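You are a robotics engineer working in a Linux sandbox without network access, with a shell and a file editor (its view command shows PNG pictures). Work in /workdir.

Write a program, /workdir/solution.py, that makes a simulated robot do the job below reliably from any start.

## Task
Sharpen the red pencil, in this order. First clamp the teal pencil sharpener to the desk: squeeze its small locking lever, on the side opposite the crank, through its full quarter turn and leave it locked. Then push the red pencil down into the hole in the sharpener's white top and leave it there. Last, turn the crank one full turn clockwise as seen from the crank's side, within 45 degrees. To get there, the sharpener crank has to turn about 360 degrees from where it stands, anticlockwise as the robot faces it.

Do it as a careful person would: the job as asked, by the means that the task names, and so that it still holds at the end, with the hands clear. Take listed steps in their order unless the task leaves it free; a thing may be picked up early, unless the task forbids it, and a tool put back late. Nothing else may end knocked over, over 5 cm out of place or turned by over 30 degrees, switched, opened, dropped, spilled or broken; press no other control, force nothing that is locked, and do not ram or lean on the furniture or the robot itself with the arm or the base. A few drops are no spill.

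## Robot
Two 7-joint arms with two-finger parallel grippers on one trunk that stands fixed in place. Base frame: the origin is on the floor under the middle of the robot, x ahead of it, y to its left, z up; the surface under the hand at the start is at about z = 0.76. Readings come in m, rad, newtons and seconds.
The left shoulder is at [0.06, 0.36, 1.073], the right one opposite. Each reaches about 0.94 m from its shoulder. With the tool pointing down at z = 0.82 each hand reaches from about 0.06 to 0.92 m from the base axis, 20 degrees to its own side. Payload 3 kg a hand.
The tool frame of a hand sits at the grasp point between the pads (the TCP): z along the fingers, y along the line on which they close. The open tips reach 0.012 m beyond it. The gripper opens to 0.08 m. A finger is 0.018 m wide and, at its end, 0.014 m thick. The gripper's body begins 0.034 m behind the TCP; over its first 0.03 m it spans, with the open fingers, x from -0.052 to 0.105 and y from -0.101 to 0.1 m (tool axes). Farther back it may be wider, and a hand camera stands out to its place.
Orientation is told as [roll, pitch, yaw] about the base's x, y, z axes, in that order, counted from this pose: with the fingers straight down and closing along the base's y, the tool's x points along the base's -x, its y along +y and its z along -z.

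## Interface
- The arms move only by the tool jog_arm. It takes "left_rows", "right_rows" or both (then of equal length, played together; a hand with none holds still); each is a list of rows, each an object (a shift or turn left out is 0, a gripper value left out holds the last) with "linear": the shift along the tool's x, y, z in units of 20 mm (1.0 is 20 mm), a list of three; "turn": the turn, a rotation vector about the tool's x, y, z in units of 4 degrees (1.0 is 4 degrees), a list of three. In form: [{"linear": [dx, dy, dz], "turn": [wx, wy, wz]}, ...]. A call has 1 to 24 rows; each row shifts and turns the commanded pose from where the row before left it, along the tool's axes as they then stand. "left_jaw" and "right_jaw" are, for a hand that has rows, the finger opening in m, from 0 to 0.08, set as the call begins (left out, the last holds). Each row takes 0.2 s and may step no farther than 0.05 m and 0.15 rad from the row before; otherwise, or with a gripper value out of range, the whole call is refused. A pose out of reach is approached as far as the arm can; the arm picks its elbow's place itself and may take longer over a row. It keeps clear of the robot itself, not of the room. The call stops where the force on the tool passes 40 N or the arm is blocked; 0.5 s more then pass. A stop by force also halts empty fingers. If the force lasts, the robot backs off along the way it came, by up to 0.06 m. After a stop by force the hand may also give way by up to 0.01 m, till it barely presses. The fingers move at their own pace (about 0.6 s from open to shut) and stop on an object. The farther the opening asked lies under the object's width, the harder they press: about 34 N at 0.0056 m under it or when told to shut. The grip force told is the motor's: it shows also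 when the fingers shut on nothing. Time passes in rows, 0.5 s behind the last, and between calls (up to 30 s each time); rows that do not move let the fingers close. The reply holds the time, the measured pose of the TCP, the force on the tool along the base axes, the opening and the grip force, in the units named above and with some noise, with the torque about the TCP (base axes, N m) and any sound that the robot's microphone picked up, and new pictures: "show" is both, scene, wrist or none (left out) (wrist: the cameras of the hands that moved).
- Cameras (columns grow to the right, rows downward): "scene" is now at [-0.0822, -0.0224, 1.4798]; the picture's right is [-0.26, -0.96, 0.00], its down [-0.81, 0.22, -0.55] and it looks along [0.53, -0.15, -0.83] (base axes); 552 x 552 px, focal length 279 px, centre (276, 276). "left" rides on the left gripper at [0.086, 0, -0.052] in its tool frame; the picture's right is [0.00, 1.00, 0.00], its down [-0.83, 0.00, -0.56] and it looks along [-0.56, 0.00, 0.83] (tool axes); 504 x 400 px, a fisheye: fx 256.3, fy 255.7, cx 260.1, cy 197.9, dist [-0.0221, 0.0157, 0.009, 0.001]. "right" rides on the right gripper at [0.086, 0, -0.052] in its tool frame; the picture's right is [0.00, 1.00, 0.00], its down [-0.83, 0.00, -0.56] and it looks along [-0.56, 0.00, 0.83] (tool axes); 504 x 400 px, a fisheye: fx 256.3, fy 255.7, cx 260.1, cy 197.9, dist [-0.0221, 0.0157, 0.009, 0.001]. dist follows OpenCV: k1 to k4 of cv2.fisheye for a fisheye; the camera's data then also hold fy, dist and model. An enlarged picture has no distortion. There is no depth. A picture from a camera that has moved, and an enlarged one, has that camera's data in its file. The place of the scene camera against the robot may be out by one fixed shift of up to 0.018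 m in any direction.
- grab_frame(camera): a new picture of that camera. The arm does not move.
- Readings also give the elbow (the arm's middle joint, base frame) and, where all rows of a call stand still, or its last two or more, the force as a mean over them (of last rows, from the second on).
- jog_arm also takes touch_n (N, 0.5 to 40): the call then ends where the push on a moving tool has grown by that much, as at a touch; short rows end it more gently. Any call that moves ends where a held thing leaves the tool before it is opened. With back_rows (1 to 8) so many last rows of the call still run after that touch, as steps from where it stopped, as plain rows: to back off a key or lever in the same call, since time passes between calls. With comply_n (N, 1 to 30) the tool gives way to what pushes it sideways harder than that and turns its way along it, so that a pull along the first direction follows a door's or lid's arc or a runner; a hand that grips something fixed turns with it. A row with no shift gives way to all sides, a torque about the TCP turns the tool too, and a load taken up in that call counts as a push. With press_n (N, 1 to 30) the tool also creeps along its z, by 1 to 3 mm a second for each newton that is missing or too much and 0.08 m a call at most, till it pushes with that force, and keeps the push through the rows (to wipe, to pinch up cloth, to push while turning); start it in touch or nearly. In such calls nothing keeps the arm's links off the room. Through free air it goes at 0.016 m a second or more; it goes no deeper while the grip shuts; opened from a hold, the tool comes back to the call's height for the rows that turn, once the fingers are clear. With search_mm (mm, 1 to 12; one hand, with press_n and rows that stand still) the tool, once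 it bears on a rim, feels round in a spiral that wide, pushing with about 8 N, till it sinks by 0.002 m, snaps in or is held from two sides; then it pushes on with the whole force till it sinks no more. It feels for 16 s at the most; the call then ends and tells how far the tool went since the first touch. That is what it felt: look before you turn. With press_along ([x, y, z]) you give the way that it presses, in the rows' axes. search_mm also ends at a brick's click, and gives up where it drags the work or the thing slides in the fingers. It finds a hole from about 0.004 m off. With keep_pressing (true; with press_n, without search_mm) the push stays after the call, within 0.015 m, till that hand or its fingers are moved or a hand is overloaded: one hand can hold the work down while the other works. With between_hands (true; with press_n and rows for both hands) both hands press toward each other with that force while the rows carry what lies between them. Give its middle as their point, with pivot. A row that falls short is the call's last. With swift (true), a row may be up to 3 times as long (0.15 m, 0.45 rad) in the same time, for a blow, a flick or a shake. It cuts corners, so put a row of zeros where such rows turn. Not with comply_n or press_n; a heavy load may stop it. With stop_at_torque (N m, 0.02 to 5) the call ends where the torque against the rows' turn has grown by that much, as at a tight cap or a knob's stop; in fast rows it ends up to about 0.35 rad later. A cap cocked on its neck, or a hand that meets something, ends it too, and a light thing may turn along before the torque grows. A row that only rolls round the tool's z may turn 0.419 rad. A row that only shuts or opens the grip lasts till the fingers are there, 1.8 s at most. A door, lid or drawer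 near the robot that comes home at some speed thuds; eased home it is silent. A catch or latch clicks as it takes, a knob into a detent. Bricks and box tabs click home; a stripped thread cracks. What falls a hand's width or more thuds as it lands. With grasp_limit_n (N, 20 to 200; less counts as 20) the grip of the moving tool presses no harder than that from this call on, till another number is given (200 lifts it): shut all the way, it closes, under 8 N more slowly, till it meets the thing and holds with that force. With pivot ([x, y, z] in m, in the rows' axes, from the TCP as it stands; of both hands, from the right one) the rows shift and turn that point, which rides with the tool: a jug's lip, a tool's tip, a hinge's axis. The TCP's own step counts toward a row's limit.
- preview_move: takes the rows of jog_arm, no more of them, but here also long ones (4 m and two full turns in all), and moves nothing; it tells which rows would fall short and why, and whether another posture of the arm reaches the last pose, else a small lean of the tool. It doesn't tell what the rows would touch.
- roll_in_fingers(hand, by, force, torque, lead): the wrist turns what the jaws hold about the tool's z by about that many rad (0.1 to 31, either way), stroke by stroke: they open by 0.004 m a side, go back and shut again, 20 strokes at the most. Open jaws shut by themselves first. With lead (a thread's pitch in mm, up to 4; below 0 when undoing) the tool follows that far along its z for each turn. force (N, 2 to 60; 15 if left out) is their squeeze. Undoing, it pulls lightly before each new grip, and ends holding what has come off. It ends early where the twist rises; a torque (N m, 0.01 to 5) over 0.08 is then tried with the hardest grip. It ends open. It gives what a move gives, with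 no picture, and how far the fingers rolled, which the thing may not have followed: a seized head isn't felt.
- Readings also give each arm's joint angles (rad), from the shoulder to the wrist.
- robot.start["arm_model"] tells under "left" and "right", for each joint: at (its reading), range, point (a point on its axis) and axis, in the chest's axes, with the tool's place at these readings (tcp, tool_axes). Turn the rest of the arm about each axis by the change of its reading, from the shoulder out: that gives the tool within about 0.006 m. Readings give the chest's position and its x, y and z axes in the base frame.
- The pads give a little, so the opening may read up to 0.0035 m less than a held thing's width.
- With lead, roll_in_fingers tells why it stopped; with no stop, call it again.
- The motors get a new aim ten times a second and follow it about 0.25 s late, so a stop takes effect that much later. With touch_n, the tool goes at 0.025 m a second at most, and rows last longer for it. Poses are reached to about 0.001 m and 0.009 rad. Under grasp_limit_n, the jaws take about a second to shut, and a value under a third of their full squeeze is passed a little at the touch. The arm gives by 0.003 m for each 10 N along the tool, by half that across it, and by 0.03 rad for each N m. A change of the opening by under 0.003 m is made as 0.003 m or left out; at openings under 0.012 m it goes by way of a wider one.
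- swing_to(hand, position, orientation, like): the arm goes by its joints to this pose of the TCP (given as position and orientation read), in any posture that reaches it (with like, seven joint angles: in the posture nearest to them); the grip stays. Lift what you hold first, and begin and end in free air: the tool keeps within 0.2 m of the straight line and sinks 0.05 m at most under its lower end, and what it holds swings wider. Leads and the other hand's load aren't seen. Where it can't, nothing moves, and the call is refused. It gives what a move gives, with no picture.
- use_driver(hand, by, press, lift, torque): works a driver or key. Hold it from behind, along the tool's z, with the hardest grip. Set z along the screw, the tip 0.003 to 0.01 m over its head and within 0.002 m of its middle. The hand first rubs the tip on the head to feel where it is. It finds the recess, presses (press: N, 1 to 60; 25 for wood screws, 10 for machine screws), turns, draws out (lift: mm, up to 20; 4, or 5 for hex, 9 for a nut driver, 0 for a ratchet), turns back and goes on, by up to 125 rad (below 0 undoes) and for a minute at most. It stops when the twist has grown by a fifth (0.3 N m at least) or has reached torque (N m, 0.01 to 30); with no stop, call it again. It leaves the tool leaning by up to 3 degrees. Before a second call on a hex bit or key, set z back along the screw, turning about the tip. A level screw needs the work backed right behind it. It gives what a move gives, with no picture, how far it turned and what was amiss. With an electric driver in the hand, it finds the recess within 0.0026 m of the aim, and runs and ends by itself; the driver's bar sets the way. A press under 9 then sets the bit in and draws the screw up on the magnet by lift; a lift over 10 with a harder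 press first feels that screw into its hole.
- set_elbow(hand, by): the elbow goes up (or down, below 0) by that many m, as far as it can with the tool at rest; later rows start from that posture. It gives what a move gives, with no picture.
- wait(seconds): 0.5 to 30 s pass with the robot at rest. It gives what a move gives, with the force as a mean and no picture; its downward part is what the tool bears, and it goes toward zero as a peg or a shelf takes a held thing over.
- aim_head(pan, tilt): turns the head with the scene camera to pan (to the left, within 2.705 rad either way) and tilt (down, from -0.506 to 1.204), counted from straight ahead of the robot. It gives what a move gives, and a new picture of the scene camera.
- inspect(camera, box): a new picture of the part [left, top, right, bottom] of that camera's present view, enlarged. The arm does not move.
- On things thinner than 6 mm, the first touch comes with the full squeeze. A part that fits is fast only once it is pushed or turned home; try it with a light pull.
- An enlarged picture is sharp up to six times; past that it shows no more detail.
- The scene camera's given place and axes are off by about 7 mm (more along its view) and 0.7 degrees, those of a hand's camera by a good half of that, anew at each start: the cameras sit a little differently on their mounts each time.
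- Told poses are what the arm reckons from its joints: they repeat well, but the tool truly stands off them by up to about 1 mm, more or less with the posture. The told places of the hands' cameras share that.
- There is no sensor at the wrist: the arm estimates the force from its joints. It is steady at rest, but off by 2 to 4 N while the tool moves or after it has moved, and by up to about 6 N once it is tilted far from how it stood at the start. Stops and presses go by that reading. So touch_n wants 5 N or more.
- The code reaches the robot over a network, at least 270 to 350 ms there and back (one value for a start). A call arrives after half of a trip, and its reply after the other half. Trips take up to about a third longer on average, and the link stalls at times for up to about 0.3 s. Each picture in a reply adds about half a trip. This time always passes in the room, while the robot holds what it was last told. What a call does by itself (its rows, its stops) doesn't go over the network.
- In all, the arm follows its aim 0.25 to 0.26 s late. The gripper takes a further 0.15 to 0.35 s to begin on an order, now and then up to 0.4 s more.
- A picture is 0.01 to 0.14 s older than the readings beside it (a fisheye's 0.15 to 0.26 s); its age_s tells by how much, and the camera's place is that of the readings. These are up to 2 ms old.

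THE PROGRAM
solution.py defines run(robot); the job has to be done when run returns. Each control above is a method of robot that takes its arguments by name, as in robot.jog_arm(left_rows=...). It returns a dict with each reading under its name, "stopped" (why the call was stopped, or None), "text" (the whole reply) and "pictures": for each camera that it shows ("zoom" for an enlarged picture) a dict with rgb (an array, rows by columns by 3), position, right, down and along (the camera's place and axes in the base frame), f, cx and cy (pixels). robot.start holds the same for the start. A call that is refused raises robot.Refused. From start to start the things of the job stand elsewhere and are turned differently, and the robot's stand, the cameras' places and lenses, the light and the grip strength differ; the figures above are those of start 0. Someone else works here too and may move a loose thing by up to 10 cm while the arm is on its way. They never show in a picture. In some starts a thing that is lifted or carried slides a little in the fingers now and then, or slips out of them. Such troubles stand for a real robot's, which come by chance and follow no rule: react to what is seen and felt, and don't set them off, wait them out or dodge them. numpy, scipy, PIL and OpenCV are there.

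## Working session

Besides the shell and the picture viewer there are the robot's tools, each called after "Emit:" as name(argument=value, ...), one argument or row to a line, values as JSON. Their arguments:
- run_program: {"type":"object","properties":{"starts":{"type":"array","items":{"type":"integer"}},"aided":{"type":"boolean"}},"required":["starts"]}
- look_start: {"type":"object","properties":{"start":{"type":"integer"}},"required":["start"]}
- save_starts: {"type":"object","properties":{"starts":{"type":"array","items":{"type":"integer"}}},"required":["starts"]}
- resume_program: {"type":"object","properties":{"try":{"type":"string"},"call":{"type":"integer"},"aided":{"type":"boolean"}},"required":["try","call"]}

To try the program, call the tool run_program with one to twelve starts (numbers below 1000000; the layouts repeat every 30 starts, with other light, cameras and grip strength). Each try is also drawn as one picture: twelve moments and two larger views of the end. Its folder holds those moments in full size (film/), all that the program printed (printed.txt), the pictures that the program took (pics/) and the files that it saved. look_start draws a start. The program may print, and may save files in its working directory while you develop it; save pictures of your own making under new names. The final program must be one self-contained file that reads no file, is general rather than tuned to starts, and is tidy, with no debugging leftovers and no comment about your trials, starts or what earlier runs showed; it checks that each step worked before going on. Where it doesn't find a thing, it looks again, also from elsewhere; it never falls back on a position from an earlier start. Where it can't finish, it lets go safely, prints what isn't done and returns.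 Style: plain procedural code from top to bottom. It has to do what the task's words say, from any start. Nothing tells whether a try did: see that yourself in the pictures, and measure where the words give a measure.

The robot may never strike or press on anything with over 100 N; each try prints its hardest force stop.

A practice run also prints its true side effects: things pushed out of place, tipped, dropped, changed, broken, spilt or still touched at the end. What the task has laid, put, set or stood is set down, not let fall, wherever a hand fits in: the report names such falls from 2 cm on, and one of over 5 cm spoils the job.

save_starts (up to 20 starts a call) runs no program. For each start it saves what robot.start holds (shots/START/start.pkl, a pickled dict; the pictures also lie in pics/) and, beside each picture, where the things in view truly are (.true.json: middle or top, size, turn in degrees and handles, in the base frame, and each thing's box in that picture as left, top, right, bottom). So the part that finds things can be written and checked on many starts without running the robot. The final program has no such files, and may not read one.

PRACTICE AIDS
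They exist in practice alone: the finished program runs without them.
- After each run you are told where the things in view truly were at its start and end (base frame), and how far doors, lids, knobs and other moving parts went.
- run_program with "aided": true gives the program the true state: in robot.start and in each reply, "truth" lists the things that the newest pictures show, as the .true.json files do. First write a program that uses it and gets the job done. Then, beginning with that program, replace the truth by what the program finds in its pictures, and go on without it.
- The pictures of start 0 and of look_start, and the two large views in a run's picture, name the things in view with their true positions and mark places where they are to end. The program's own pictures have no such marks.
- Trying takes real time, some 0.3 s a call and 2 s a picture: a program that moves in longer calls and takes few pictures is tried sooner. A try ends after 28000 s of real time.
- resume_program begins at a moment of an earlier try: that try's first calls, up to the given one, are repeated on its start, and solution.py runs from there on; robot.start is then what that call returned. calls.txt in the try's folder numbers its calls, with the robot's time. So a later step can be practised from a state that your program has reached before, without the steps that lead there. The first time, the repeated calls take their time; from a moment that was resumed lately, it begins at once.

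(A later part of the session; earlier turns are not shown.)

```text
truly, at the start (base frame, m): suction lever middle [0.635, -0.026, 0.803], turned to 0.0 degrees (shut 0.0, open 90.0); coloured pencil middle [0.372, 0.054, 0.763], turned 36.0 degrees; sharpener hole top [0.605, -0.059, 0.845], turned -42.0 degrees; sharpener crank middle [0.57, -0.098, 0.851], turned to 0.0 degrees (shut 0.0, open 360.0); dial middle [0.74, -0.21, 0.808], turned to 0.0 degrees (shut 0.0, open 355.0); pencil sharpener middle [0.605, -0.059, 0.82], turned -42.0 degrees; rubber stamp middle [0.67, -0.32, 0.799], turned -78.0 degrees; reading timer middle [0.74, -0.21, 0.777], turned -90.0 degrees; shavings tray middle [0.597, -0.052, 0.789], turned -42.0 degrees; reading record card middle [0.56, -0.395, 0.76], turned -90.0 degrees; sponge middle [0.86, -0.23, 0.776]; ink pad middle [0.734, -0.42, 0.767], turned 0.0 degrees; scribbled card middle [0.6, 0.21, 0.76], its own corners [[0.544, 0.259, 0.76], [0.583, 0.138, 0.76], [0.656, 0.161, 0.76], [0.617, 0.282, 0.76]], 100% lying open; desk lamp middle [0.865, -0.025, 0.988], turned -20.0 degrees; ink pad lid middle [0.81, -0.42, 0.772], turned to 180.0 degrees (shut 0.0, open 180.0); coloured pencil middle [0.931, -0.349, 0.828], turned 89.0 degrees
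truly, at the end (base frame, m): suction lever middle [0.619, -0.012, 0.782], turned to 90.0 degrees (shut 0.0, open 90.0); coloured pencil middle [0.611, -0.059, 0.918], turned -179.0 degrees; sharpener hole top [0.605, -0.059, 0.845], turned -42.0 degrees; sharpener crank middle [0.568, -0.096, 0.85], turned to 352.4 degrees (shut 0.0, open 360.0); tied bunch of flowers middle [0.326, 0.608, 0.993], turned 0.0 degrees; the mystery of the old mill cover middle [0.462, 0.418, 0.804], turned to -0.0 degrees (shut 0.0, open 178.0); paperback book middle [0.462, 0.418, 0.799], turned -49.0 degrees; hattie and the kite cover middle [0.46, 0.416, 0.794], turned to -0.0 degrees (shut 0.0, open 178.0); paperback book middle [0.46, 0.416, 0.787], turned -49.0 degrees; paperback book middle [0.46, 0.416, 0.778], turned -49.0 degrees; puzzle club cover middle [0.459, 0.415, 0.775], turned to -0.0 degrees (shut 0.0, open 178.0); paperback book middle [0.459, 0.415, 0.772], turned -48.0 degrees; coloured pencil middle [0.45, -0.501, 0.763], turned 90.0 degrees; the lilac summer cover middle [0.458, 0.414, 0.769], turned to -0.0 degrees (shut 0.0, open 178.0); paperback book middle [0.457, 0.414, 0.764], turned -49.0 degrees; coloured pencil middle [0.38, -0.551, 0.763], turned 90.0 degrees
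truly, parts that move: suction lever turns from 0 (shut) to 90 (open) degrees: 0 at the start, 0 to 90 on the way, 90 at the end; sharpener crank turns from 0 (shut) to 360 (open) degrees: 0 at the start, 0 to 352.5 on the way, 352.4 at the end; dial turns from 0 (shut) to 355 (open) degrees: 0 at the start, 0 to 0 on the way, 0 at the end; ink pad lid turns from 0 (shut) to 180 (open) degrees: 180 at the start, 180 to 180 on the way, 180 at the end; the mystery of the old mill cover turns from 0 (shut) to 178 (open) degrees: -0 at the start, -0 to -0 on the way, -0 at the end; hattie and the kite cover turns from 0 (shut) to 178 (open) degrees: -0 at the start, -0 to -0 on the way, -0 at the end; puzzle club cover turns from 0 (shut) to 178 (open) degrees: -0 at the start, -0 to -0 on the way, -0 at the end; the lilac summer cover turns from 0 (shut) to 178 (open) degrees: -0 at the start, -0 to -0 on the way, -0 at the end
Setback: the left arm was stopped on its way: stopped in row 3 (left hand): the held thing left the tool; the commanded pose is now the measured one
Done: the sharpener is clamped, the pencil is in and the crank has made its turn.

start 203: the program ran to its end; ended at 450 s after 212 calls; force stops 0; side effects: none; picture: runs/034_start203/film.png
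truly, at the start (base frame, m): suction lever middle [0.653, 0.107, 0.803], turned to 0.0 degrees (shut 0.0, open 90.0); coloured pencil middle [0.423, 0.129, 0.763], turned 50.0 degrees; sharpener hole top [0.627, 0.07, 0.845], turned -35.0 degrees; sharpener crank middle [0.597, 0.028, 0.851], turned to 0.0 degrees (shut 0.0, open 360.0); scribbled card middle [0.6, 0.31, 0.76], its own corners [[0.544, 0.359, 0.76], [0.583, 0.238, 0.76], [0.656, 0.261, 0.76], [0.617, 0.382, 0.76]], 100% lying open; dial middle [0.74, -0.11, 0.808], turned to 0.0 degrees (shut 0.0, open 355.0); the mystery of the old mill cover middle [0.462, 0.518, 0.804], turned to -0.0 degrees (shut 0.0, open 178.0); rubber stamp middle [0.67, -0.22, 0.799], turned -78.0 degrees; paperback book middle [0.462, 0.518, 0.799], turned -49.0 degrees; hattie and the kite cover middle [0.46, 0.516, 0.794], turned to -0.0 degrees (shut 0.0, open 178.0); pencil sharpener middle [0.627, 0.07, 0.82], turned -35.0 degrees; paperback book middle [0.46, 0.516, 0.787], turned -49.0 degrees; reading timer middle [0.74, -0.11, 0.777], turned -90.0 degrees; paperback book middle [0.46, 0.516, 0.778], turned -49.0 degrees; puzzle club cover middle [0.459, 0.515, 0.775], turned to -0.0 degrees (shut 0.0, open 178.0); paperback book middle [0.459, 0.515, 0.772], turned -48.0 degrees
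truly, at the end (base frame, m): suction lever middle [0.636, 0.119, 0.782], turned to 90.0 degrees (shut 0.0, open 90.0); coloured pencil middle [0.627, 0.071, 0.919], turned 78.0 degrees; sharpener hole top [0.627, 0.07, 0.845], turned -35.0 degrees; sharpener crank middle [0.593, 0.03, 0.85], turned to 348.4 degrees (shut 0.0, open 360.0); coloured pencil middle [0.38, -0.451, 0.763], turned 90.0 degrees; coloured pencil middle [0.45, -0.401, 0.763], turned 90.0 degrees; the mystery of the old mill cover middle [0.462, 0.518, 0.804], turned to -0.0 degrees (shut 0.0, open 178.0); paperback book middle [0.462, 0.518, 0.799], turned -49.0 degrees; hattie and the kite cover middle [0.46, 0.516, 0.794], turned to -0.0 degrees (shut 0.0, open 178.0); notepad middle [0.56, -0.44, 0.764], turned -88.0 degrees; paperback book middle [0.46, 0.516, 0.787], turned -49.0 degrees; paperback book middle [0.46, 0.516, 0.778], turned -49.0 degrees; felt board eraser middle [0.555, -0.56, 0.776], turned 8.0 degrees; paperback book middle [0.459, 0.515, 0.772], turned -48.0 degrees; the lilac summer cover middle [0.458, 0.514, 0.769], turned to -0.0 degrees (shut 0.0, open 178.0); paperback book middle [0.457, 0.514, 0.764], turned -49.0 degrees
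truly, parts that move: suction lever turns from 0 (shut) to 90 (open) degrees: 0 at the start, 0 to 90 on the way, 90 at the end; sharpener crank turns from 0 (shut) to 360 (open) degrees: 0 at the start, 0 to 348.6 on the way, 348.4 at the end; dial turns from 0 (shut) to 355 (open) degrees: 0 at the start, 0 to 0 on the way, 0 at the end; the mystery of the old mill cover turns from 0 (shut) to 178 (open) degrees: -0 at the start, -0 to -0 on the way, -0 at the end; hattie and the kite cover turns from 0 (shut) to 178 (open) degrees: -0 at the start, -0 to -0 on the way, -0 at the end; puzzle club cover turns from 0 (shut) to 178 (open) degrees: -0 at the start, -0 to -0 on the way, -0 at the end; the lilac summer cover turns from 0 (shut) to 178 (open) degrees: -0 at the start, -0 to -0 on the way, -0 at the end; winding key turns from 0 (shut) to 1440 (open) degrees: -0 at the start, -0 to -0 on the way, -0 at the end
Done: the sharpener is clamped, the pencil is in and the crank has made its turn.

start 204: the program ran to its end; ended at 509 s after 227 calls; force stops 0; side effects: none; picture: runs/034_start204/film.png
truly, at the start (base frame, m): suction lever middle [0.656, -0.038, 0.803], turned to 0.0 degrees (shut 0.0, open 90.0); coloured pencil middle [0.374, -0.084, 0.763], turned -101.0 degrees; sharpener hole top [0.636, 0.002, 0.845], turned -154.0 degrees; sharpener crank middle [0.613, 0.049, 0.851], turned to 0.0 degrees (shut 0.0, open 360.0); dial middle [0.74, -0.26, 0.808], turned to 0.0 degrees (shut 0.0, open 355.0); rubber stamp middle [0.67, -0.37, 0.799], turned -78.0 degrees; reading timer middle [0.74, -0.26, 0.777], turned -90.0 degrees; the mystery of the old mill cover middle [0.462, 0.368, 0.804], turned to -0.0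 degrees (shut 0.0, open 178.0); paperback book middle [0.462, 0.368, 0.799], turned -49.0 degrees; pencil sharpener middle [0.636, 0.002, 0.82], turned -154.0 degrees; hattie and the kite cover middle [0.46, 0.366, 0.794], turned to -0.0 degrees (shut 0.0, open 178.0); paperback book middle [0.46, 0.366, 0.787], turned -49.0 degrees; reading record card middle [0.56, -0.445, 0.76], turned -90.0 degrees; paperback book middle [0.46, 0.366, 0.778], turned -49.0 degrees; puzzle club cover middle [0.459, 0.365, 0.775], turned to -0.0 degrees (shut 0.0, open 178.0); paperback book middle [0.459, 0.365, 0.772], turned -48.0 degrees
truly, at the end (base frame, m): suction lever middle [0.674, -0.028, 0.782], turned to 90.0 degrees (shut 0.0, open 90.0); coloured pencil middle [0.634, 0.008, 0.919], turned -72.0 degrees; sharpener hole top [0.636, 0.002, 0.845], turned -154.0 degrees; sharpener crank middle [0.616, 0.051, 0.85], turned to 348.5 degrees (shut 0.0, open 360.0); tied bunch of flowers middle [0.326, 0.558, 0.993], turned 0.0 degrees; the mystery of the old mill cover middle [0.462, 0.368, 0.804], turned to -0.0 degrees (shut 0.0, open 178.0); paperback book middle [0.462, 0.368, 0.799], turned -49.0 degrees; hattie and the kite cover middle [0.46, 0.366, 0.794], turned to -0.0 degrees (shut 0.0, open 178.0); paperback book middle [0.46, 0.366, 0.787], turned -49.0 degrees; paperback book middle [0.46, 0.366, 0.778], turned -49.0 degrees; puzzle club cover middle [0.459, 0.365, 0.775], turned to -0.0 degrees (shut 0.0, open 178.0); paperback book middle [0.459, 0.365, 0.772], turned -48.0 degrees; the lilac summer cover middle [0.458, 0.364, 0.769], turned to -0.0 degrees (shut 0.0, open 178.0); paperback book middle [0.457, 0.364, 0.764], turned -49.0 degrees; coloured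 pencil middle [0.45, -0.551, 0.763], turned 90.0 degrees; coloured pencil middle [0.38, -0.601, 0.763], turned 90.0 degrees
truly, parts that move: suction lever turns from 0 (shut) to 90 (open) degrees: 0 at the start, 0 to 90 on the way, 90 at the end; sharpener crank turns from 0 (shut) to 360 (open) degrees: 0 at the start, -0.7 to 348.7 on the way, 348.5 at the end; dial turns from 0 (shut) to 355 (open) degrees: 0 at the start, 0 to 0 on the way, 0 at the end; the mystery of the old mill cover turns from 0 (shut) to 178 (open) degrees: -0 at the start, -0 to -0 on the way, -0 at the end; hattie and the kite cover turns from 0 (shut) to 178 (open) degrees: -0 at the start, -0 to -0 on the way, -0 at the end; puzzle club cover turns from 0 (shut) to 178 (open) degrees: -0 at the start, -0 to -0 on the way, -0 at the end; the lilac summer cover turns from 0 (shut) to 178 (open) degrees: -0 at the start, -0 to -0 on the way, -0 at the end; the secret orchard cover turns from 0 (shut) to 178 (open) degrees: -0 at the start, -0 to -0 on the way, -0 at the end
Setback: the pencil is no longer where it was
Done: the sharpener is clamped, the pencil is in and the crank has made its turn.

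start 205: the program ran to its end; ended at 561 s after 252 calls; force stops 0; side effects: none; picture: runs/034_start205/film.png
truly, at the start (base frame, m): suction lever middle [0.643, -0.022, 0.803], turned to 0.0 degrees (shut 0.0, open 90.0); coloured pencil middle [0.365, 0.05, 0.763], turned -162.0 degrees; sharpener hole top [0.679, 0.005, 0.845], turned 126.0 degrees; sharpener crank middle [0.721, 0.036, 0.851], turned to 0.0 degrees (shut 0.0, open 360.0); the mystery of the old mill cover middle [0.512, 0.468, 0.804], turned to -0.0 degrees (shut 0.0, open 178.0); paperback book middle [0.512, 0.468, 0.799], turned -49.0 degrees; hattie and the kite cover middle [0.51, 0.466, 0.794], turned to -0.0 degrees (shut 0.0, open 178.0); scribbled card middle [0.65, 0.26, 0.76], its own corners [[0.594, 0.309, 0.76], [0.633, 0.188, 0.76], [0.706, 0.211, 0.76], [0.667, 0.332, 0.76]], 100% lying open; paperback book middle [0.51, 0.466, 0.787], turned -49.0 degrees; paperback book middle [0.51, 0.466, 0.778], turned -49.0 degrees; puzzle club cover middle [0.509, 0.465, 0.775], turned to -0.0 degrees (shut 0.0, open 178.0); paperback book middle [0.509, 0.465, 0.772], turned -48.0 degrees; the lilac summer cover middle [0.508, 0.464, 0.769], turned to -0.0 degrees (shut 0.0, open 178.0); paperback book middle [0.507, 0.464, 0.764], turned -49.0 degrees; pencil sharpener middle [0.679, 0.005, 0.82], turned 126.0 degrees; tied bunch of flowers middle [0.376, 0.658, 0.993], turned 0.0 degrees
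truly, at the end (base frame, m): suction lever middle [0.644, -0.07, 0.782], turned to 90.0 degrees (shut 0.0, open 90.0); coloured pencil middle [0.658, -0.019, 0.919], turned -148.0 degrees; sharpener hole top [0.654, -0.021, 0.845], turned 143.0 degrees; sharpener crank middle [0.686, 0.019, 0.85], turned to 355.2 degrees (shut 0.0, open 360.0); coloured pencil middle [0.43, -0.501, 0.763], turned 90.0 degrees; tied bunch of flowers middle [0.376, 0.658, 0.993], turned 0.0 degrees; the mystery of the old mill cover middle [0.512, 0.468, 0.804], turned to -0.0 degrees (shut 0.0, open 178.0); coloured pencil middle [0.5, -0.451, 0.763], turned 90.0 degrees; paperback book middle [0.512, 0.468, 0.799], turned -49.0 degrees; hattie and the kite cover middle [0.51, 0.466, 0.794], turned to -0.0 degrees (shut 0.0, open 178.0); paperback book middle [0.51, 0.466, 0.787], turned -49.0 degrees; paperback book middle [0.51, 0.466, 0.778], turned -49.0 degrees; puzzle club cover middle [0.509, 0.465, 0.775], turned to -0.0 degrees (shut 0.0, open 178.0); paperback book middle [0.509, 0.465, 0.772], turned -48.0 degrees; the lilac summer cover middle [0.508, 0.464, 0.769], turned to -0.0 degrees (shut 0.0, open 178.0); paperback book middle [0.507, 0.464, 0.764], turned -49.0 degrees
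truly, parts that move: suction lever turns from 0 (shut) to 90 (open) degrees: 0 at the start, 0 to 90 on the way, 90 at the end; sharpener crank turns from 0 (shut) to 360 (open) degrees: 0 at the start, -0.5 to 355.3 on the way, 355.2 at the end; the mystery of the old mill cover turns from 0 (shut) to 178 (open) degrees: -0 at the start, -0 to -0 on the way, -0 at the end; hattie and the kite cover turns from 0 (shut) to 178 (open) degrees: -0 at the start, -0 to -0 on the way, -0 at the end; puzzle club cover turns from 0 (shut) to 178 (open) degrees: -0 at the start, -0 to -0 on the way, -0 at the end; the lilac summer cover turns from 0 (shut) to 178 (open) degrees: -0 at the start, -0 to -0 on the way, -0 at the end; dial turns from 0 (shut) to 355 (open) degrees: 0 at the start, 0 to 0 on the way, 0 at the end; desk lamp switch slides from 0 (shut) to 2 (open) mm: -0 at the start, -0 to -0 on the way, -0 at the end
Setback: the sharpener is no longer where it was
Done: the sharpener is clamped, the pencil is in and the crank has made its turn.

start 206: the program ran to its end; ended at 488 s after 228 calls; force stops 0; side effects: none; picture: runs/034_start206/film.png
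truly, at the start (base frame, m): suction lever middle [0.604, 0.005, 0.803], turned to 0.0 degrees (shut 0.0, open 90.0); coloured pencil middle [0.326, -0.246, 0.763], turned 73.0 degrees; sharpener hole top [0.634, 0.038, 0.845], turned 138.0 degrees; sharpener crank middle [0.669, 0.077, 0.851], turned to 0.0 degrees (shut 0.0, open 360.0); rubber stamp middle [0.67, -0.27, 0.799], turned -78.0 degrees; reading record card middle [0.56, -0.345, 0.76], turned -90.0 degrees; pencil sharpener middle [0.634, 0.038, 0.82], turned 138.0 degrees; ink pad middle [0.734, -0.37, 0.767], turned 0.0 degrees; notepad middle [0.56, -0.49, 0.764], turned -88.0 degrees; dial middle [0.74, -0.16, 0.808], turned to 0.0 degrees (shut 0.0, open 355.0); coin middle [0.68, -0.46, 0.761], turned 0.0 degrees; music box lid middle [0.699, -0.6, 0.85], turned to -0.0 degrees (shut 0.0, open 100.0); coloured pencil middle [0.45, -0.451, 0.763], turned 90.0 degrees; shavings tray middle [0.642, 0.031, 0.789], turned 138.0 degrees; scribbled card middle [0.6, 0.26, 0.76], its own corners [[0.544, 0.309, 0.76], [0.583, 0.188, 0.76], [0.656, 0.211, 0.76], [0.617, 0.332, 0.76]], 100% lying open; desk lamp middle [0.865, 0.025, 0.988], turned -20.0 degrees
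truly, at the end (base frame, m): suction lever middle [0.62, -0.01, 0.782], turned to 90.0 degrees (shut 0.0, open 90.0); coloured pencil middle [0.63, 0.034, 0.919], turned 43.0 degrees; sharpener hole top [0.634, 0.038, 0.845], turned 138.0 degrees; sharpener crank middle [0.672, 0.073, 0.85], turned to 348.1 degrees (shut 0.0, open 360.0); the mystery of the old mill cover middle [0.462, 0.468, 0.804], turned to -0.0 degrees (shut 0.0, open 178.0); coloured pencil middle [0.45, -0.451, 0.763], turned 90.0 degrees; paperback book middle [0.462, 0.468, 0.799], turned -49.0 degrees; coloured pencil middle [0.38, -0.501, 0.763], turned 90.0 degrees; hattie and the kite cover middle [0.46, 0.466, 0.794], turned to -0.0 degrees (shut 0.0, open 178.0); tied bunch of flowers middle [0.326, 0.658, 0.993], turned 0.0 degrees; paperback book middle [0.46, 0.466, 0.787], turned -49.0 degrees; paperback book middle [0.46, 0.466, 0.778], turned -49.0 degrees; puzzle club cover middle [0.459, 0.465, 0.775], turned to -0.0 degrees (shut 0.0, open 178.0); paperback book middle [0.459, 0.465, 0.772], turned -48.0 degrees; the lilac summer cover middle [0.458, 0.464, 0.769], turned to -0.0 degrees (shut 0.0, open 178.0); paperback book middle [0.457, 0.464, 0.764], turned -49.0 degrees
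truly, parts that move: suction lever turns from 0 (shut) to 90 (open) degrees: 0 at the start, 0 to 90 on the way, 90 at the end; sharpener crank turns from 0 (shut) to 360 (open) degrees: 0 at the start, -3.9 to 348.3 on the way, 348.1 at the end; dial turns from 0 (shut) to 355 (open) degrees: 0 at the start, 0 to 0 on the way, 0 at the end; music box lid turns from 0 (shut) to 100 (open) degrees: -0 at the start, -0 to -0 on the way, -0 at the end; the mystery of the old mill cover turns from 0 (shut) to 178 (open) degrees: -0 at the start, -0 to -0 on the way, -0 at the end; hattie and the kite cover turns from 0 (shut) to 178 (open) degrees: -0 at the start, -0 to -0 on the way, -0 at the end; puzzle club cover turns from 0 (shut) to 178 (open) degrees: -0 at the start, -0 to -0 on the way, -0 at the end; the lilac summer cover turns from 0 (shut) to 178 (open) degrees: -0 at the start, -0 to -0 on the way, -0 at the end
Setback: the sharpener is no longer where it was
Done: the sharpener is clamped, the pencil is in and the crank has made its turn.

start 207: the program ran to its end; ended at 532 s after 235 calls; force stops 0; side effects: none; picture: runs/034_start207/film.png
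truly, at the start (base frame, m): suction lever middle [0.619, 0.02, 0.803], turned to 0.0 degrees (shut 0.0, open 90.0); coloured pencil middle [0.31, -0.078, 0.763], turned 61.0 degrees; sharpener hole top [0.653, -0.009, 0.845], turned 49.0 degrees; sharpener crank middle [0.692, -0.043, 0.851], turned to 0.0 degrees (shut 0.0, open 360.0); reading record card middle [0.61, -0.345, 0.76], turned -90.0 degrees; rubber stamp middle [0.72, -0.27, 0.799], turned -78.0 degrees; scribbled card middle [0.65, 0.26, 0.76], its own corners [[0.594, 0.309, 0.76], [0.633, 0.188, 0.76], [0.706, 0.211, 0.76], [0.667, 0.332, 0.76]], 100% lying open; coloured pencil middle [0.5, -0.451, 0.763], turned 90.0 degrees; the mystery of the old mill cover middle [0.512, 0.468, 0.804], turned to -0.0 degrees (shut 0.0, open 178.0); notepad middle [0.61, -0.49, 0.764], turned -88.0 degrees; paperback book middle [0.512, 0.468, 0.799], turned -49.0 degrees; hattie and the kite cover middle [0.51, 0.466, 0.794], turned to -0.0 degrees (shut 0.0, open 178.0); pencil sharpener middle [0.653, -0.009, 0.82], turned 49.0 degrees; paperback book middle [0.51, 0.466, 0.787], turned -49.0 degrees; dial middle [0.79, -0.16, 0.808], turned to 0.0 degrees (shut 0.0, open 355.0); ink pad middle [0.784, -0.37, 0.767], turned 0.0 degrees
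truly, at the end (base frame, m): suction lever middle [0.589, 0.051, 0.782], turned to 90.0 degrees (shut 0.0, open 90.0); coloured pencil middle [0.625, 0.013, 0.918], turned 70.0 degrees; sharpener hole top [0.627, 0.019, 0.845], turned 25.0 degrees; sharpener crank middle [0.649, -0.028, 0.851], turned to 357.0 degrees (shut 0.0, open 360.0); coloured pencil middle [0.43, -0.501, 0.763], turned 90.0 degrees; tied bunch of flowers middle [0.376, 0.658, 0.993], turned 0.0 degrees; coloured pencil middle [0.5, -0.451, 0.763], turned 90.0 degrees; the mystery of the old mill cover middle [0.512, 0.468, 0.804], turned to -0.0 degrees (shut 0.0, open 178.0); paperback book middle [0.512, 0.468, 0.799], turned -49.0 degrees; hattie and the kite cover middle [0.51, 0.466, 0.794], turned to -0.0 degrees (shut 0.0, open 178.0); paperback book middle [0.51, 0.466, 0.787], turned -49.0 degrees; paperback book middle [0.51, 0.466, 0.778], turned -49.0 degrees; puzzle club cover middle [0.509, 0.465, 0.775], turned to -0.0 degrees (shut 0.0, open 178.0); paperback book middle [0.509, 0.465, 0.772], turned -48.0 degrees; the lilac summer cover middle [0.508, 0.464, 0.769], turned to -0.0 degrees (shut 0.0, open 178.0); paperback book middle [0.507, 0.464, 0.764], turned -49.0 degrees
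truly, parts that move: suction lever turns from 0 (shut) to 90 (open) degrees: 0 at the start, 0 to 90 on the way, 90 at the end; sharpener crank turns from 0 (shut) to 360 (open) degrees: 0 at the start, 0 to 357 on the way, 357 at the end; the mystery of the old mill cover turns from 0 (shut) to 178 (open) degrees: -0 at the start, -0 to -0 on the way, -0 at the end; hattie and the kite cover turns from 0 (shut) to 178 (open) degrees: -0 at the start, -0 to -0 on the way, -0 at the end; dial turns from 0 (shut) to 355 (open) degrees: 0 at the start, 0 to 0 on the way, 0 at the end; puzzle club cover turns from 0 (shut) to 178 (open) degrees: -0 at the start, -0 to -0 on the way, -0 at the end; the lilac summer cover turns from 0 (shut) to 178 (open) degrees: -0 at the start, -0 to -0 on the way, -0 at the end; desk lamp switch slides from 0 (shut) to 2 (open) mm: -0 at the start, -0 to -0 on the way, -0 at the end
Done: the sharpener is clamped, the pencil is in and the crank has made its turn.

start 208: the program ran to its end; ended at 830 s after 366 calls; force stops 0; side effects: none; picture: runs/034_start208/film.png
truly, at the start (base frame, m): suction lever middle [0.647, 0.087, 0.803], turned to 0.0 degrees (shut 0.0, open 90.0); coloured pencil middle [0.298, 0.0, 0.763], turned -59.0 degrees; sharpener hole top [0.636, 0.044, 0.845], turned -15.0 degrees; sharpener crank middle [0.623, -0.006, 0.851], turned to 0.0 degrees (shut 0.0, open 360.0); rubber stamp middle [0.67, -0.27, 0.799], turned -78.0 degrees; dial middle [0.74, -0.16, 0.808], turned to 0.0 degrees (shut 0.0, open 355.0); reading timer middle [0.74, -0.16, 0.777], turned -90.0 degrees; scribbled card middle [0.6, 0.26, 0.76], its own corners [[0.544, 0.309, 0.76], [0.583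, 0.188, 0.76], [0.656, 0.211, 0.76], [0.617, 0.332, 0.76]], 100% lying open; reading record card middle [0.56, -0.345, 0.76], turned -90.0 degrees; ink pad middle [0.734, -0.37, 0.767], turned 0.0 degrees; the mystery of the old mill cover middle [0.462, 0.468, 0.804], turned to -0.0 degrees (shut 0.0, open 178.0); paperback book middle [0.462, 0.468, 0.799], turned -49.0 degrees; hattie and the kite cover middle [0.46, 0.466, 0.794], turned to -0.0 degrees (shut 0.0, open 178.0); paperback book middle [0.46, 0.466, 0.787], turned -49.0 degrees; ink pad lid middle [0.81, -0.37, 0.772], turned to 180.0 degrees (shut 0.0, open 180.0); sponge middle [0.86, -0.18, 0.776]
truly, at the end (base frame, m): suction lever middle [0.627, 0.093, 0.782], turned to 90.0 degrees (shut 0.0, open 90.0); coloured pencil middle [0.631, 0.044, 0.919], turned 7.0 degrees; sharpener hole top [0.636, 0.044, 0.845], turned -15.0 degrees; sharpener crank middle [0.622, -0.006, 0.851], turned to 358.1 degrees (shut 0.0, open 360.0); the mystery of the old mill cover middle [0.462, 0.468, 0.804], turned to -0.0 degrees (shut 0.0, open 178.0); coloured pencil middle [0.45, -0.451, 0.763], turned 90.0 degrees; coloured pencil middle [0.38, -0.501, 0.763], turned 90.0 degrees; paperback book middle [0.462, 0.468, 0.799], turned -49.0 degrees; hattie and the kite cover middle [0.46, 0.466, 0.794], turned to -0.0 degrees (shut 0.0, open 178.0); tied bunch of flowers middle [0.326, 0.658, 0.993], turned 0.0 degrees; paperback book middle [0.46, 0.466, 0.787], turned -49.0 degrees; paperback book middle [0.46, 0.466, 0.778], turned -49.0 degrees; puzzle club cover middle [0.459, 0.465, 0.775], turned to -0.0 degrees (shut 0.0, open 178.0); paperback book middle [0.459, 0.465, 0.772], turned -48.0 degrees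; the lilac summer cover middle [0.458, 0.464, 0.769], turned to -0.0 degrees (shut 0.0, open 178.0); paperback book middle [0.457, 0.464, 0.764], turned -49.0 degrees
truly, parts that move: suction lever turns from 0 (shut) to 90 (open) degrees: 0 at the start, 0 to 90 on the way, 90 at the end; sharpener crank turns from 0 (shut) to 360 (open) degrees: 0 at the start, 0 to 358.1 on the way, 358.1 at the end; dial turns from 0 (shut) to 355 (open) degrees: 0 at the start, 0 to 0 on the way, 0 at the end; the mystery of the old mill cover turns from 0 (shut) to 178 (open) degrees: -0 at the start, -0 to -0 on the way, -0 at the end; hattie and the kite cover turns from 0 (shut) to 178 (open) degrees: -0 at the start, -0 to -0 on the way, -0 at the end; ink pad lid turns from 0 (shut) to 180 (open) degrees: 180 at the start, 180 to 180 on the way, 180 at the end; the lilac summer cover turns from 0 (shut) to 178 (open) degrees: -0 at the start, -0 to -0 on the way, -0 at the end; winding key turns from 0 (shut) to 1440 (open) degrees: -0 at the start, -0 to -0 on the way, -0 at the end
Setback: the pencil in the fingers is not to be seen
Setback: the pencil in the fingers is not to be seen
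Setback: the pencil in the fingers is not to be seen
Setback: the pencil in the fingers is not to be seen
Setback: the pencil in the fingers is not to be seen
Done: the sharpener is clamped, the pencil is in and the crank has made its turn.

start 209: the program ran to its end; ended at 635 s after 280 calls; force stops 0; side effects: none; picture: runs/034_start209/film.png
truly, at the start (base frame, m): suction lever middle [0.604, 0.039, 0.803], turned to 0.0 degrees (shut 0.0, open 90.0); coloured pencil middle [0.406, -0.091, 0.763], turned -128.0 degrees; sharpener hole top [0.649, 0.038, 0.845], turned 89.0 degrees; sharpener crank middle [0.701, 0.037, 0.851], turned to 0.0 degrees (shut 0.0, open 360.0); rubber stamp middle [0.67, -0.27, 0.799], turned -78.0 degrees; dial middle [0.74, -0.16, 0.808], turned to 0.0 degrees (shut 0.0, open 355.0); reading timer middle [0.74, -0.16, 0.777], turned -90.0 degrees; reading record card middle [0.56, -0.345, 0.76], turned -90.0 degrees; pencil sharpener middle [0.649, 0.038, 0.82], turned 89.0 degrees; scribbled card middle [0.6, 0.26, 0.76], its own corners [[0.544, 0.309, 0.76], [0.583, 0.188, 0.76], [0.656, 0.211, 0.76], [0.617, 0.332, 0.76]], 100% lying open; ink pad middle [0.734, -0.37, 0.767], turned 0.0 degrees; ink pad lid middle [0.81, -0.37, 0.772], turned to 180.0 degrees (shut 0.0, open 180.0); shavings tray middle [0.649, 0.027, 0.789], turned 89.0 degrees; coin middle [0.68, -0.46, 0.761], turned 0.0 degrees; sponge middle [0.86, -0.18, 0.776]; coloured pencil middle [0.931, -0.299, 0.828], turned 89.0 degrees
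truly, at the end (base frame, m): suction lever middle [0.566, 0.018, 0.782], turned to 90.0 degrees (shut 0.0, open 90.0); coloured pencil middle [0.612, 0.044, 0.919], turned -96.0 degrees; sharpener hole top [0.611, 0.039, 0.845], turned 89.0 degrees; sharpener crank middle [0.663, 0.035, 0.85], turned to 352.0 degrees (shut 0.0, open 360.0); the mystery of the old mill cover middle [0.462, 0.468, 0.804], turned to -0.0 degrees (shut 0.0, open 178.0); coloured pencil middle [0.45, -0.451, 0.763], turned 90.0 degrees; coloured pencil middle [0.38, -0.501, 0.763], turned 90.0 degrees; paperback book middle [0.462, 0.468, 0.799], turned -49.0 degrees; hattie and the kite cover middle [0.46, 0.466, 0.794], turned to -0.0 degrees (shut 0.0, open 178.0); tied bunch of flowers middle [0.326, 0.658, 0.993], turned 0.0 degrees; paperback book middle [0.46, 0.466, 0.787], turned -49.0 degrees; paperback book middle [0.46, 0.466, 0.778], turned -49.0 degrees; puzzle club cover middle [0.459, 0.465, 0.775], turned to -0.0 degrees (shut 0.0, open 178.0); paperback book middle [0.459, 0.465, 0.772], turned -48.0 degrees; the lilac summer cover middle [0.458, 0.464, 0.769], turned to -0.0 degrees (shut 0.0, open 178.0); paperback book middle [0.457, 0.464, 0.764], turned -49.0 degrees
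truly, parts that move: suction lever turns from 0 (shut) to 90 (open) degrees: 0 at the start, 0 to 90 on the way, 90 at the end; sharpener crank turns from 0 (shut) to 360 (open) degrees: 0 at the start, 0 to 352.1 on the way, 352 at the end; dial turns from 0 (shut) to 355 (open) degrees: 0 at the start, 0 to 0 on the way, 0 at the end; ink pad lid turns from 0 (shut) to 180 (open) degrees: 180 at the start, 180 to 180 on the way, 180 at the end; the mystery of the old mill cover turns from 0 (shut) to 178 (open) degrees: -0 at the start, -0 to -0 on the way, -0 at the end; hattie and the kite cover turns from 0 (shut) to 178 (open) degrees: -0 at the start, -0 to -0 on the way, -0 at the end; puzzle club cover turns from 0 (shut) to 178 (open) degrees: -0 at the start, -0 to -0 on the way, -0 at the end; the lilac summer cover turns from 0 (shut) to 178 (open) degrees: -0 at the start, -0 to -0 on the way, -0 at the end
Setback: the sharpener is no longer where it was
Setback: the pencil is no longer where it was
Done: the sharpener is clamped, the pencil is in and the crank has made its turn.

start 210: the program ran to its end; ended at 536 s after 233 calls; force stops 0; side effects: none; picture: runs/034_start210/film.png
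truly, at the start (base frame, m): suction lever middle [0.575, -0.057, 0.803], turned to 0.0 degrees (shut 0.0, open 90.0); coloured pencil middle [0.407, 0.075, 0.763], turned -155.0 degrees; sharpener hole top [0.617, -0.072, 0.845], turned 71.0 degrees; sharpener crank middle [0.666, -0.089, 0.851], turned to 0.0 degrees (shut 0.0, open 360.0); reading record card middle [0.56, -0.345, 0.76], turned -90.0 degrees; rubber stamp middle [0.67, -0.27, 0.799], turned -78.0 degrees; scribbled card middle [0.6, 0.26, 0.76], its own corners [[0.544, 0.309, 0.76], [0.583, 0.188, 0.76], [0.656, 0.211, 0.76], [0.617, 0.332, 0.76]], 100% lying open; coloured pencil middle [0.45, -0.451, 0.763], turned 90.0 degrees; notepad middle [0.56, -0.49, 0.764], turned -88.0 degrees; pencil sharpener middle [0.617, -0.072, 0.82], turned 71.0 degrees; ink pad middle [0.734, -0.37, 0.767], turned 0.0 degrees; coin middle [0.68, -0.46, 0.761], turned 0.0 degrees; dial middle [0.74, -0.16, 0.808], turned to 0.0 degrees (shut 0.0, open 355.0); music box lid middle [0.699, -0.6, 0.85], turned to -0.0 degrees (shut 0.0, open 100.0); shavings tray middle [0.613, -0.082, 0.789], turned 71.0 degrees; coloured pencil middle [0.38, -0.501, 0.763], turned 90.0 degrees
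truly, at the end (base frame, m): suction lever middle [0.533, -0.091, 0.782], turned to 90.0 degrees (shut 0.0, open 90.0); coloured pencil middle [0.574, -0.066, 0.918], turned -48.0 degrees; sharpener hole top [0.579, -0.071, 0.845], turned 89.0 degrees; sharpener crank middle [0.631, -0.074, 0.85], turned to 355.8 degrees (shut 0.0, open 360.0); the mystery of the old mill cover middle [0.462, 0.468, 0.804], turned to -0.0 degrees (shut 0.0, open 178.0); coloured pencil middle [0.45, -0.451, 0.763], turned 90.0 degrees; paperback book middle [0.462, 0.468, 0.799], turned -49.0 degrees; coloured pencil middle [0.38, -0.501, 0.763], turned 90.0 degrees; hattie and the kite cover middle [0.46, 0.466, 0.794], turned to -0.0 degrees (shut 0.0, open 178.0); tied bunch of flowers middle [0.326, 0.658, 0.993], turned 0.0 degrees; paperback book middle [0.46, 0.466, 0.787], turned -49.0 degrees; paperback book middle [0.46, 0.466, 0.778], turned -49.0 degrees; puzzle club cover middle [0.459, 0.465, 0.775], turned to -0.0 degrees (shut 0.0, open 178.0); paperback book middle [0.459, 0.465, 0.772], turned -48.0 degrees; the lilac summer cover middle [0.458, 0.464, 0.769], turned to -0.0 degrees (shut 0.0, open 178.0); paperback book middle [0.457, 0.464, 0.764], turned -49.0 degrees
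truly, parts that move: suction lever turns from 0 (shut) to 90 (open) degrees: 0 at the start, 0 to 90 on the way, 90 at the end; sharpener crank turns from 0 (shut) to 360 (open) degrees: 0 at the start, 0 to 355.9 on the way, 355.8 at the end; dial turns from 0 (shut) to 355 (open) degrees: 0 at the start, 0 to 0 on the way, 0 at the end; music box lid turns from 0 (shut) to 100 (open) degrees: -0 at the start, -0 to -0 on the way, -0 at the end; the mystery of the old mill cover turns from 0 (shut) to 178 (open) degrees: -0 at the start, -0 to -0 on the way, -0 at the end; hattie and the kite cover turns from 0 (shut) to 178 (open) degrees: -0 at the start, -0 to -0 on the way, -0 at the end; puzzle club cover turns from 0 (shut) to 178 (open) degrees: -0 at the start, -0 to -0 on the way, -0 at the end; the lilac summer cover turns from 0 (shut) to 178 (open) degrees: -0 at the start, -0 to -0 on the way, -0 at the end
Done: the sharpener is clamped, the pencil is in and the crank has made its turn.
```

```bash
cd /workdir && sed -n '/guess/,/crank l\|crank r/p' runs/034_start208/dbg.txt | grep -v " park \| pick " | cut -c1-200; for n in 199 202; do echo $n; sed -n '/guess/,/crank l\|crank r/p' runs/034_start$n/dbg.txt | grep -v " park \| pick " | cut -c1-200 | head -24; done
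```

```text
224 guess scene 51.28137 [289.     2.25]
229 close left 0 13.86006 [298.33  -0.56] [(135.0, np.float64(134.5)), -13.86005973815918]
234 close left 50 23.9354 [298.62  -0.57] [(135.0, np.float64(134.5)), (135.5, np.float64(135.0)), -23.935400009155273]
248 arrived left [ 0.52 -0.06  0.47  2.75  0.07  0.44 -0.11] off 0.01204 [-0.32  0.45  0.1 ]
248 hover [298.75  -1.08] [(138.0, np.float64(137.5)), -4.5876007080078125]
250 hover [300.33  -3.51] [(143.0, np.float64(142.50000000000003)), -0.6455774307250977]
253 down [ 0.12 -0.08  0.4 ]
257 picked 0.0064
259 insert 0.01167  z[-0.97  0.26 -0.  ] yaw-120
266 arrived left [ 0.63  0.75  0.3   1.52 -1.52  1.95 -0.86] off 0.003594 [ 0.45  0.31 -0.5 ]
266 over hole scene 0.44915363 [-1.87 -9.19 -2.58] 0 0
266 held scene None model [636.37  43.92 983.5    0.1 ]
275 arrived left [ 0.46 -0.05  0.54  2.75  0.06  0.44 -0.1 ] off 0.04712 [ 0.08 -0.75 -0.7 ]
280 stopped left stopped in row 13 (left hand): the force on the tool changed by as much as was asked; the commanded pose now lies on the row's line, as far along as the tool got [-0.7, 0.7, 0.0]
280 SETBACK the pencil in the fingers is not to be seen
290 over hole scene 0.8350994 [-2.2  -9.21 -2.94] 57.5 57
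298 over hole left 0.82605505 [-0.38  0.09 -0.49] 79.5 79
298 stands [ 0.36  1.33 48.13] 0.07762 []
305 over hole left 0.84544694 [-0.07  0.48 -0.56] 22.5 72.5
305 guess scene 51.56889 [287.5    5.25]
310 close left 0 14.48678 [297.03   2.55] [(135.0, np.float64(134.5)), -14.486780166625977]
314 close left 50 23.87886 [297.11   2.91] [(135.0, np.float64(134.5)), (135.5, np.float64(135.0)), -23.878860473632812]
328 arrived left [ 0.29 -0.08  0.72  2.76  0.13  0.44 -0.16] off 0.01667 [-0.43 -0.41  0.7 ]
328 hover [297.08   2.32] [(138.0, np.float64(137.5)), -4.3968353271484375]
331 hover [298.75  -0.36] [(143.5, np.float64(143.00000000000003)), -0.11713600158691406]
334 down [ 0.09 -0.   -0.3 ]
338 picked 0.0064
339 insert 0.04252  z[-0.97  0.26 -0.  ] yaw-120
347 arrived left [ 0.48  0.79  0.51  1.52 -1.63  2.05 -0.86] off 0.007168 [-0.45  0.21  0.9 ]
347 over hole scene 0.47253132 [-1.88 -9.2  -2.6 ] 18.5 18
347 held scene None model [635.51  43.79 984.9    0.01]
356 arrived left [ 0.13 -0.07  0.87  2.75  0.14  0.44 -0.16] off 0.03394 [ 0.08 -0.05 -0.4 ]
356 SOUND heard: thud
357 stopped left stopped in row 2 (left hand): the held thing left the tool; the commanded pose is now the measured one [-0.5, -0.3, 1.2]
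357 SETBACK the pencil in the fingers is not to be seen
364 over hole scene 0.835897 [-2.16 -9.2  -2.9 ] 57.5 57
371 over hole left 0.8009446 [-0.44 -0.25 -0.31] 81.5 81
371 stands [22.59 38.7  45.66] 0.07959 []
378 over hole left 0.84761953 [-0.28  0.2  -0.38] 25 71
378 guess scene 46.79962 [307.    12.75]
383 close left 0 16.224218 [314.17  11.98] [(135.0, np.float64(134.5)), -16.224218368530273]
396 arrived left [ 0.23 -0.07  0.7   2.75  0.09  0.44 -0.31] off 0.01515 [0.54 0.27 0.3 ]
396 hover [313.92  11.93] [(137.5, np.float64(137.0)), -3.1780929565429688]
399 hover [315.47   8.95] [(142.5, np.float64(142.00000000000003)), -1.5683250427246094]
402 down [-0.    0.73  0.1 ]
406 picked 0.0064
408 insert 0.03703  z[-0.97  0.26 -0.  ] yaw-120
414 arrived left [ 0.49  0.79  0.5   1.52 -1.63  2.05 -0.85] off 0.01418 [-0.55  0.81 -0.2 ]
414 over hole scene 0.46501368 [-1.92 -9.18 -2.64] 17 16.5
414 held scene None model [635.48  44.52 983.83   0.22]
423 arrived left [ 0.16 -0.07  0.84  2.75  0.12  0.45 -0.15] off 0.05998 [-0.02  0.05  0.  ]
428 stopped left stopped in row 13 (left hand): the force on the tool changed by as much as was asked; the commanded pose now lies on the row's line, as far along as the tool got [-0.5, 0.6, 2.1]
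428 SETBACK the pencil in the fingers is not to be seen
438 over hole scene 0.83477676 [-2.16 -9.25 -2.9 ] 57.5 57
444 over hole left 0.8028286 [-0.62 -0.18 -0.55] 81 80.5
444 stands [22.12 38.18 46.17] 0.07908 []
452 over hole left 0.8558453 [-0.17  0.47 -0.62] 23 72.5
452 guess scene 48.60768 [289.     2.25]
457 close left 0 13.358843 [298.04   1.63] [(135.5, np.float64(135.0)), -13.358842849731445]
460 close left 50 24.278027 [297.79   1.78] [(135.5, np.float64(135.0)), (135.5, np.float64(135.0)), -24.278026580810547]
465 swing left [-0.28 -0.81  0.36  2.61  0.26  1.32 -0.1 ]
475 arrived left [ 0.5  -0.07  0.49  2.76  0.07  0.44 -0.11] off 0.008908 [-0.59  0.3   0.3 ]
475 hover [297.85   1.23] [(138.0, np.float64(137.5)), -2.9641075134277344]
477 hover [298.79  -1.23] [(142.5, np.float64(142.00000000000003)), 1.0875587463378906]
480 down [ 0.61 -0.7   0.3 ]
484 picked 0.0064
486 insert 0.01517  z[-0.97  0.26 -0.  ] yaw-120
493 arrived left [ 0.65  0.74  0.28  1.51 -1.5   1.94 -0.85] off 0.03941 [-0.25 -0.39 -0.5 ]
493 over hole scene 0.44720864 [-1.86 -9.17 -2.57] 0 0
493 held scene None model [635.8   43.1  983.49   0.16]
502 arrived left [ 0.46 -0.05  0.54  2.75  0.06  0.45 -0.1 ] off 0.01188 [-0.32 -0.65 -0.2 ]
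507 stopped left stopped in row 13 (left hand): the force on the tool changed by as much as was asked; the commanded pose now lies on the row's line, as far along as the tool got [-1.1, 1.5, 1.4]
507 SETBACK the pencil in the fingers is not to be seen
516 over hole scene 0.8345911 [-2.21 -9.26 -2.96] 57.5 57
524 over hole left 0.82424366 [-0.38 -0.18 -0.4 ] 79.5 79
524 stands [ 0.37  1.34 47.92] 0.07783 []
532 over hole left 0.85298985 [-0.31  0.53 -0.76] 25 70.5
532 guess scene 54.393524 [289.     5.25]
538 close left 0 13.833746 [297.78   3.85] [(135.0, np.float64(134.5)), -13.833745956420898]
542 close left 50 24.391415 [297.79   3.88] [(135.0, np.float64(134.5)), (135.5, np.float64(135.0)), -24.391414642333984]
556 arrived left [ 0.34 -0.08  0.66  2.77  0.1   0.44 -0.15] off 0.03711 [0.6  0.37 0.4 ]
556 hover [297.63   3.5 ] [(137.5, np.float64(137.0)), -2.045398712158203]
558 hover [300.08   0.75] [(142.5, np.float64(142.00000000000003)), -0.2041759490966797]
561 down [0.68 0.23 0.6 ]
565 picked 0.0064
567 insert 0.03688  z[-0.97  0.26 -0.  ] yaw-120
574 arrived left [ 0.52  0.78  0.47  1.52 -1.6   2.02 -0.85] off 0.03586 [-0.35 -0.39 -0.9 ]
574 over hole scene 0.4632484 [-1.85 -9.16 -2.56] 12 11.5
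574 held scene None model [635.58  43.04 983.07   0.22]
582 arrived left [ 0.22 -0.07  0.79  2.75  0.12  0.43 -0.15] off 0.04969 [ 0.08 -0.35 -0.3 ]
584 stopped left stopped in row 4 (left hand): the held thing left the tool; the commanded pose is now the measured one [-2.0, 0.4, 2.3]
584 SETBACK the pencil in the fingers is not to be seen
592 over hole scene 0.835535 [-2.16 -9.15 -2.89] 57.5 57
598 over hole left 0.80280393 [-0.19 -0.25 -0.04] 80.5 80
598 stands [22.47 38.58 46.16] 0.07859 []
605 over hole left 0.84881413 [-0.07  0.49 -0.57] 25 71
605 guess scene 52.51922 [281.5    0.75]
610 close left 0 12.255953 [290.03  -1.37] [(135.0, np.float64(134.5)), -12.255952835083008]
613 close left 50 21.060406 [290.11  -1.18] [(135.0, np.float64(134.5)), (135.5, np.float64(135.0)), -21.060405731201172]
627 arrived left [ 0.19 -0.09  0.84  2.77  0.16  0.43 -0.15] off 0.03581 [-0.39 -0.37  0.1 ]
627 hover [290.5   -1.82] [(138.5, np.float64(138.0)), -2.222243309020996]
629 hover [292.24  -4.51] [(144.0, np.float64(143.50000000000003)), 0.16792583465576172]
632 down [-0.05 -0.2  -0.2 ]
636 picked 0.0064
638 insert 0.07009  z[ 0.97 -0.26 -0.  ] yaw60
647 arrived left [-0.18  0.81  0.47  1.48  1.08  1.67  0.95] off 0.0205 [ 0.05  0.02 -0.7 ]
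647 over hole scene 0.826095 [-2.22 -9.2  -2.95] 99.5 133.5
647 held scene [635.07  42.07 988.38   0.43] model [635.97  43.62 983.3    0.01]
649 over hole scene 0.82838315 [-2.17 -9.19 -2.91] 100 134
649 held scene [635.42  43.24 964.23   0.33] model [635.42  43.24 964.08   0.17]
654 stopped left stopped in row 14 (left hand): the force on the tool changed by as much as was asked; the commanded pose now lies on the row's line, as far along as the tool got [-1.4, 1.2, -1.2]
654 in 0.03442 [-1.4, 1.2, -1.2] []
656 in 0.03492 [-2.5, 1.4, 11.9] []
666 over hole scene 0.8076598 [-2.23 -9.19 -2.96] 119 118.5
666 stands [-0.02  0.26 -2.08] 0.1153 []
666 crank right False 0.002788 
199
220 guess scene 41.596237 [ 322.   -120.75]
225 close right 0 52.60318 [ 326.23 -131.74] [(131.5, np.float64(131.0)), -52.603179931640625]
240 arrived left [ 1.3   0.34 -0.29  2.2   0.17  0.62 -1.63] off 0.04175 [-0.83 -0.79 -0.9 ]
240 hover [ 325.84 -133.97] [(133.0, np.float64(132.5)), -3.9894261360168457]
242 hover [ 326.64 -133.85] [(133.0, np.float64(132.5)), -4.2845611572265625]
245 down [-0.33  0.11 -0.5 ]
249 picked 0.0067
251 insert 0  z[ 0.04 -1.   -0.  ] yaw70
254 stopped left stopped in row 12 (left hand): the held thing left the tool; the commanded pose is now the measured one [1.1, 1.1, 0.6]
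254 SETBACK the left arm was stopped on its way: stopped in row 12 (left hand): the held thing left the tool; the commanded pose is now the measured one
260 over hole scene 0.85040843 [-3.59  4.15 -2.79] 70 69.5
260 stands [ 12.28 -53.21 134.  ] 0.0667 []
267 over hole left 0.7708554 [-0.12  0.55  0.22] 137 136.5
267 stands [-18.33  32.05  58.15] 0.1356 []
274 over hole left 0.813604 [ 0.08 -0.45  0.58] 27.5 70
274 guess scene 42.421925 [430.   -81.75]
279 close right 0 22.01642 [443.23 -96.5 ] [(131.0, np.float64(130.5)), -22.016420364379883]
292 arrived left [ 0.86  0.33 -0.01  2.2   0.02  0.61 -0.38] off 0.0158 [-0.04  0.11  0.  ]
292 hover [443.36 -96.1 ] [(132.0, np.float64(131.5)), -2.174043655395508]
294 hover [443.9  -95.94] [(132.0, np.float64(131.5)), -1.2168045043945312]
297 down [-0.15 -0.15  0.1 ]
301 picked 0.0067
303 insert 0  z[ 0.04 -1.   -0.  ] yaw70
311 arrived left [ 0.06  0.62 -0.13  1.69  1.35  1.91  0.79] off 0.02907 [-0.11  1.   -0.9 ]
202
222 guess scene 44.49877 [376.    44.25]
227 close left 0 19.210184 [372.18  55.09] [(134.0, np.float64(133.5)), 19.21018409729004]
241 arrived left [ 0.84  0.04  0.02  2.63  0.    0.46 -1.64] off 0.03343 [-0.66 -0.18 -0.2 ]
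241 hover [371.55  53.67] [(135.0, np.float64(134.5)), 4.655226707458496]
243 hover [370.94  52.58] [(137.5, np.float64(137.0)), -0.38153648376464844]
246 down [-0.09 -0.53  0.5 ]
250 picked 0.0065
252 insert 0  z[ 0.93  0.37 -0.  ] yaw-110
252 SOUND heard: thud
254 stopped left stopped in row 3 (left hand): the held thing left the tool; the commanded pose is now the measured one [-1.0, -0.5, 1.3]
254 SETBACK the left arm was stopped on its way: stopped in row 3 (left hand): the held thing left the tool; the commanded pose is now the measured one
261 over hole scene 0.81153256 [ 5.43 -6.99  6.13] 35.5 35
271 over hole right 0.81611365 [ 0.32 -0.18  0.4 ] 88 123
271 stands [  0.21 -19.63  48.06] 0.1217 []
278 over hole right 0.80445 [0.36 0.6  0.87] 129.5 163.5
278 stands [-29.96  16.9   43.  ] 0.1627 []
278 guess scene 41.283733 [409.     9.75]
284 close left 0 20.707102 [403.97  20.5 ] [(134.0, np.float64(133.5)), 20.707101821899414]
297 arrived left [ 0.67  0.16  0.19  2.46 -0.07  0.53 -1.48] off 0.01706 [0.78 0.16 0.1 ]
297 hover [403.83  19.2 ] [(134.5, np.float64(134.0)), 50.991127014160156]
299 hover [403.17  18.44] [(137.5, np.float64(137.0)), -0.9696636199951172]
302 down [-0.06  0.06  0.2 ]
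306 picked 0.0065
309 insert 0  z[ 0.93  0.37 -0.  ] yaw-110
```

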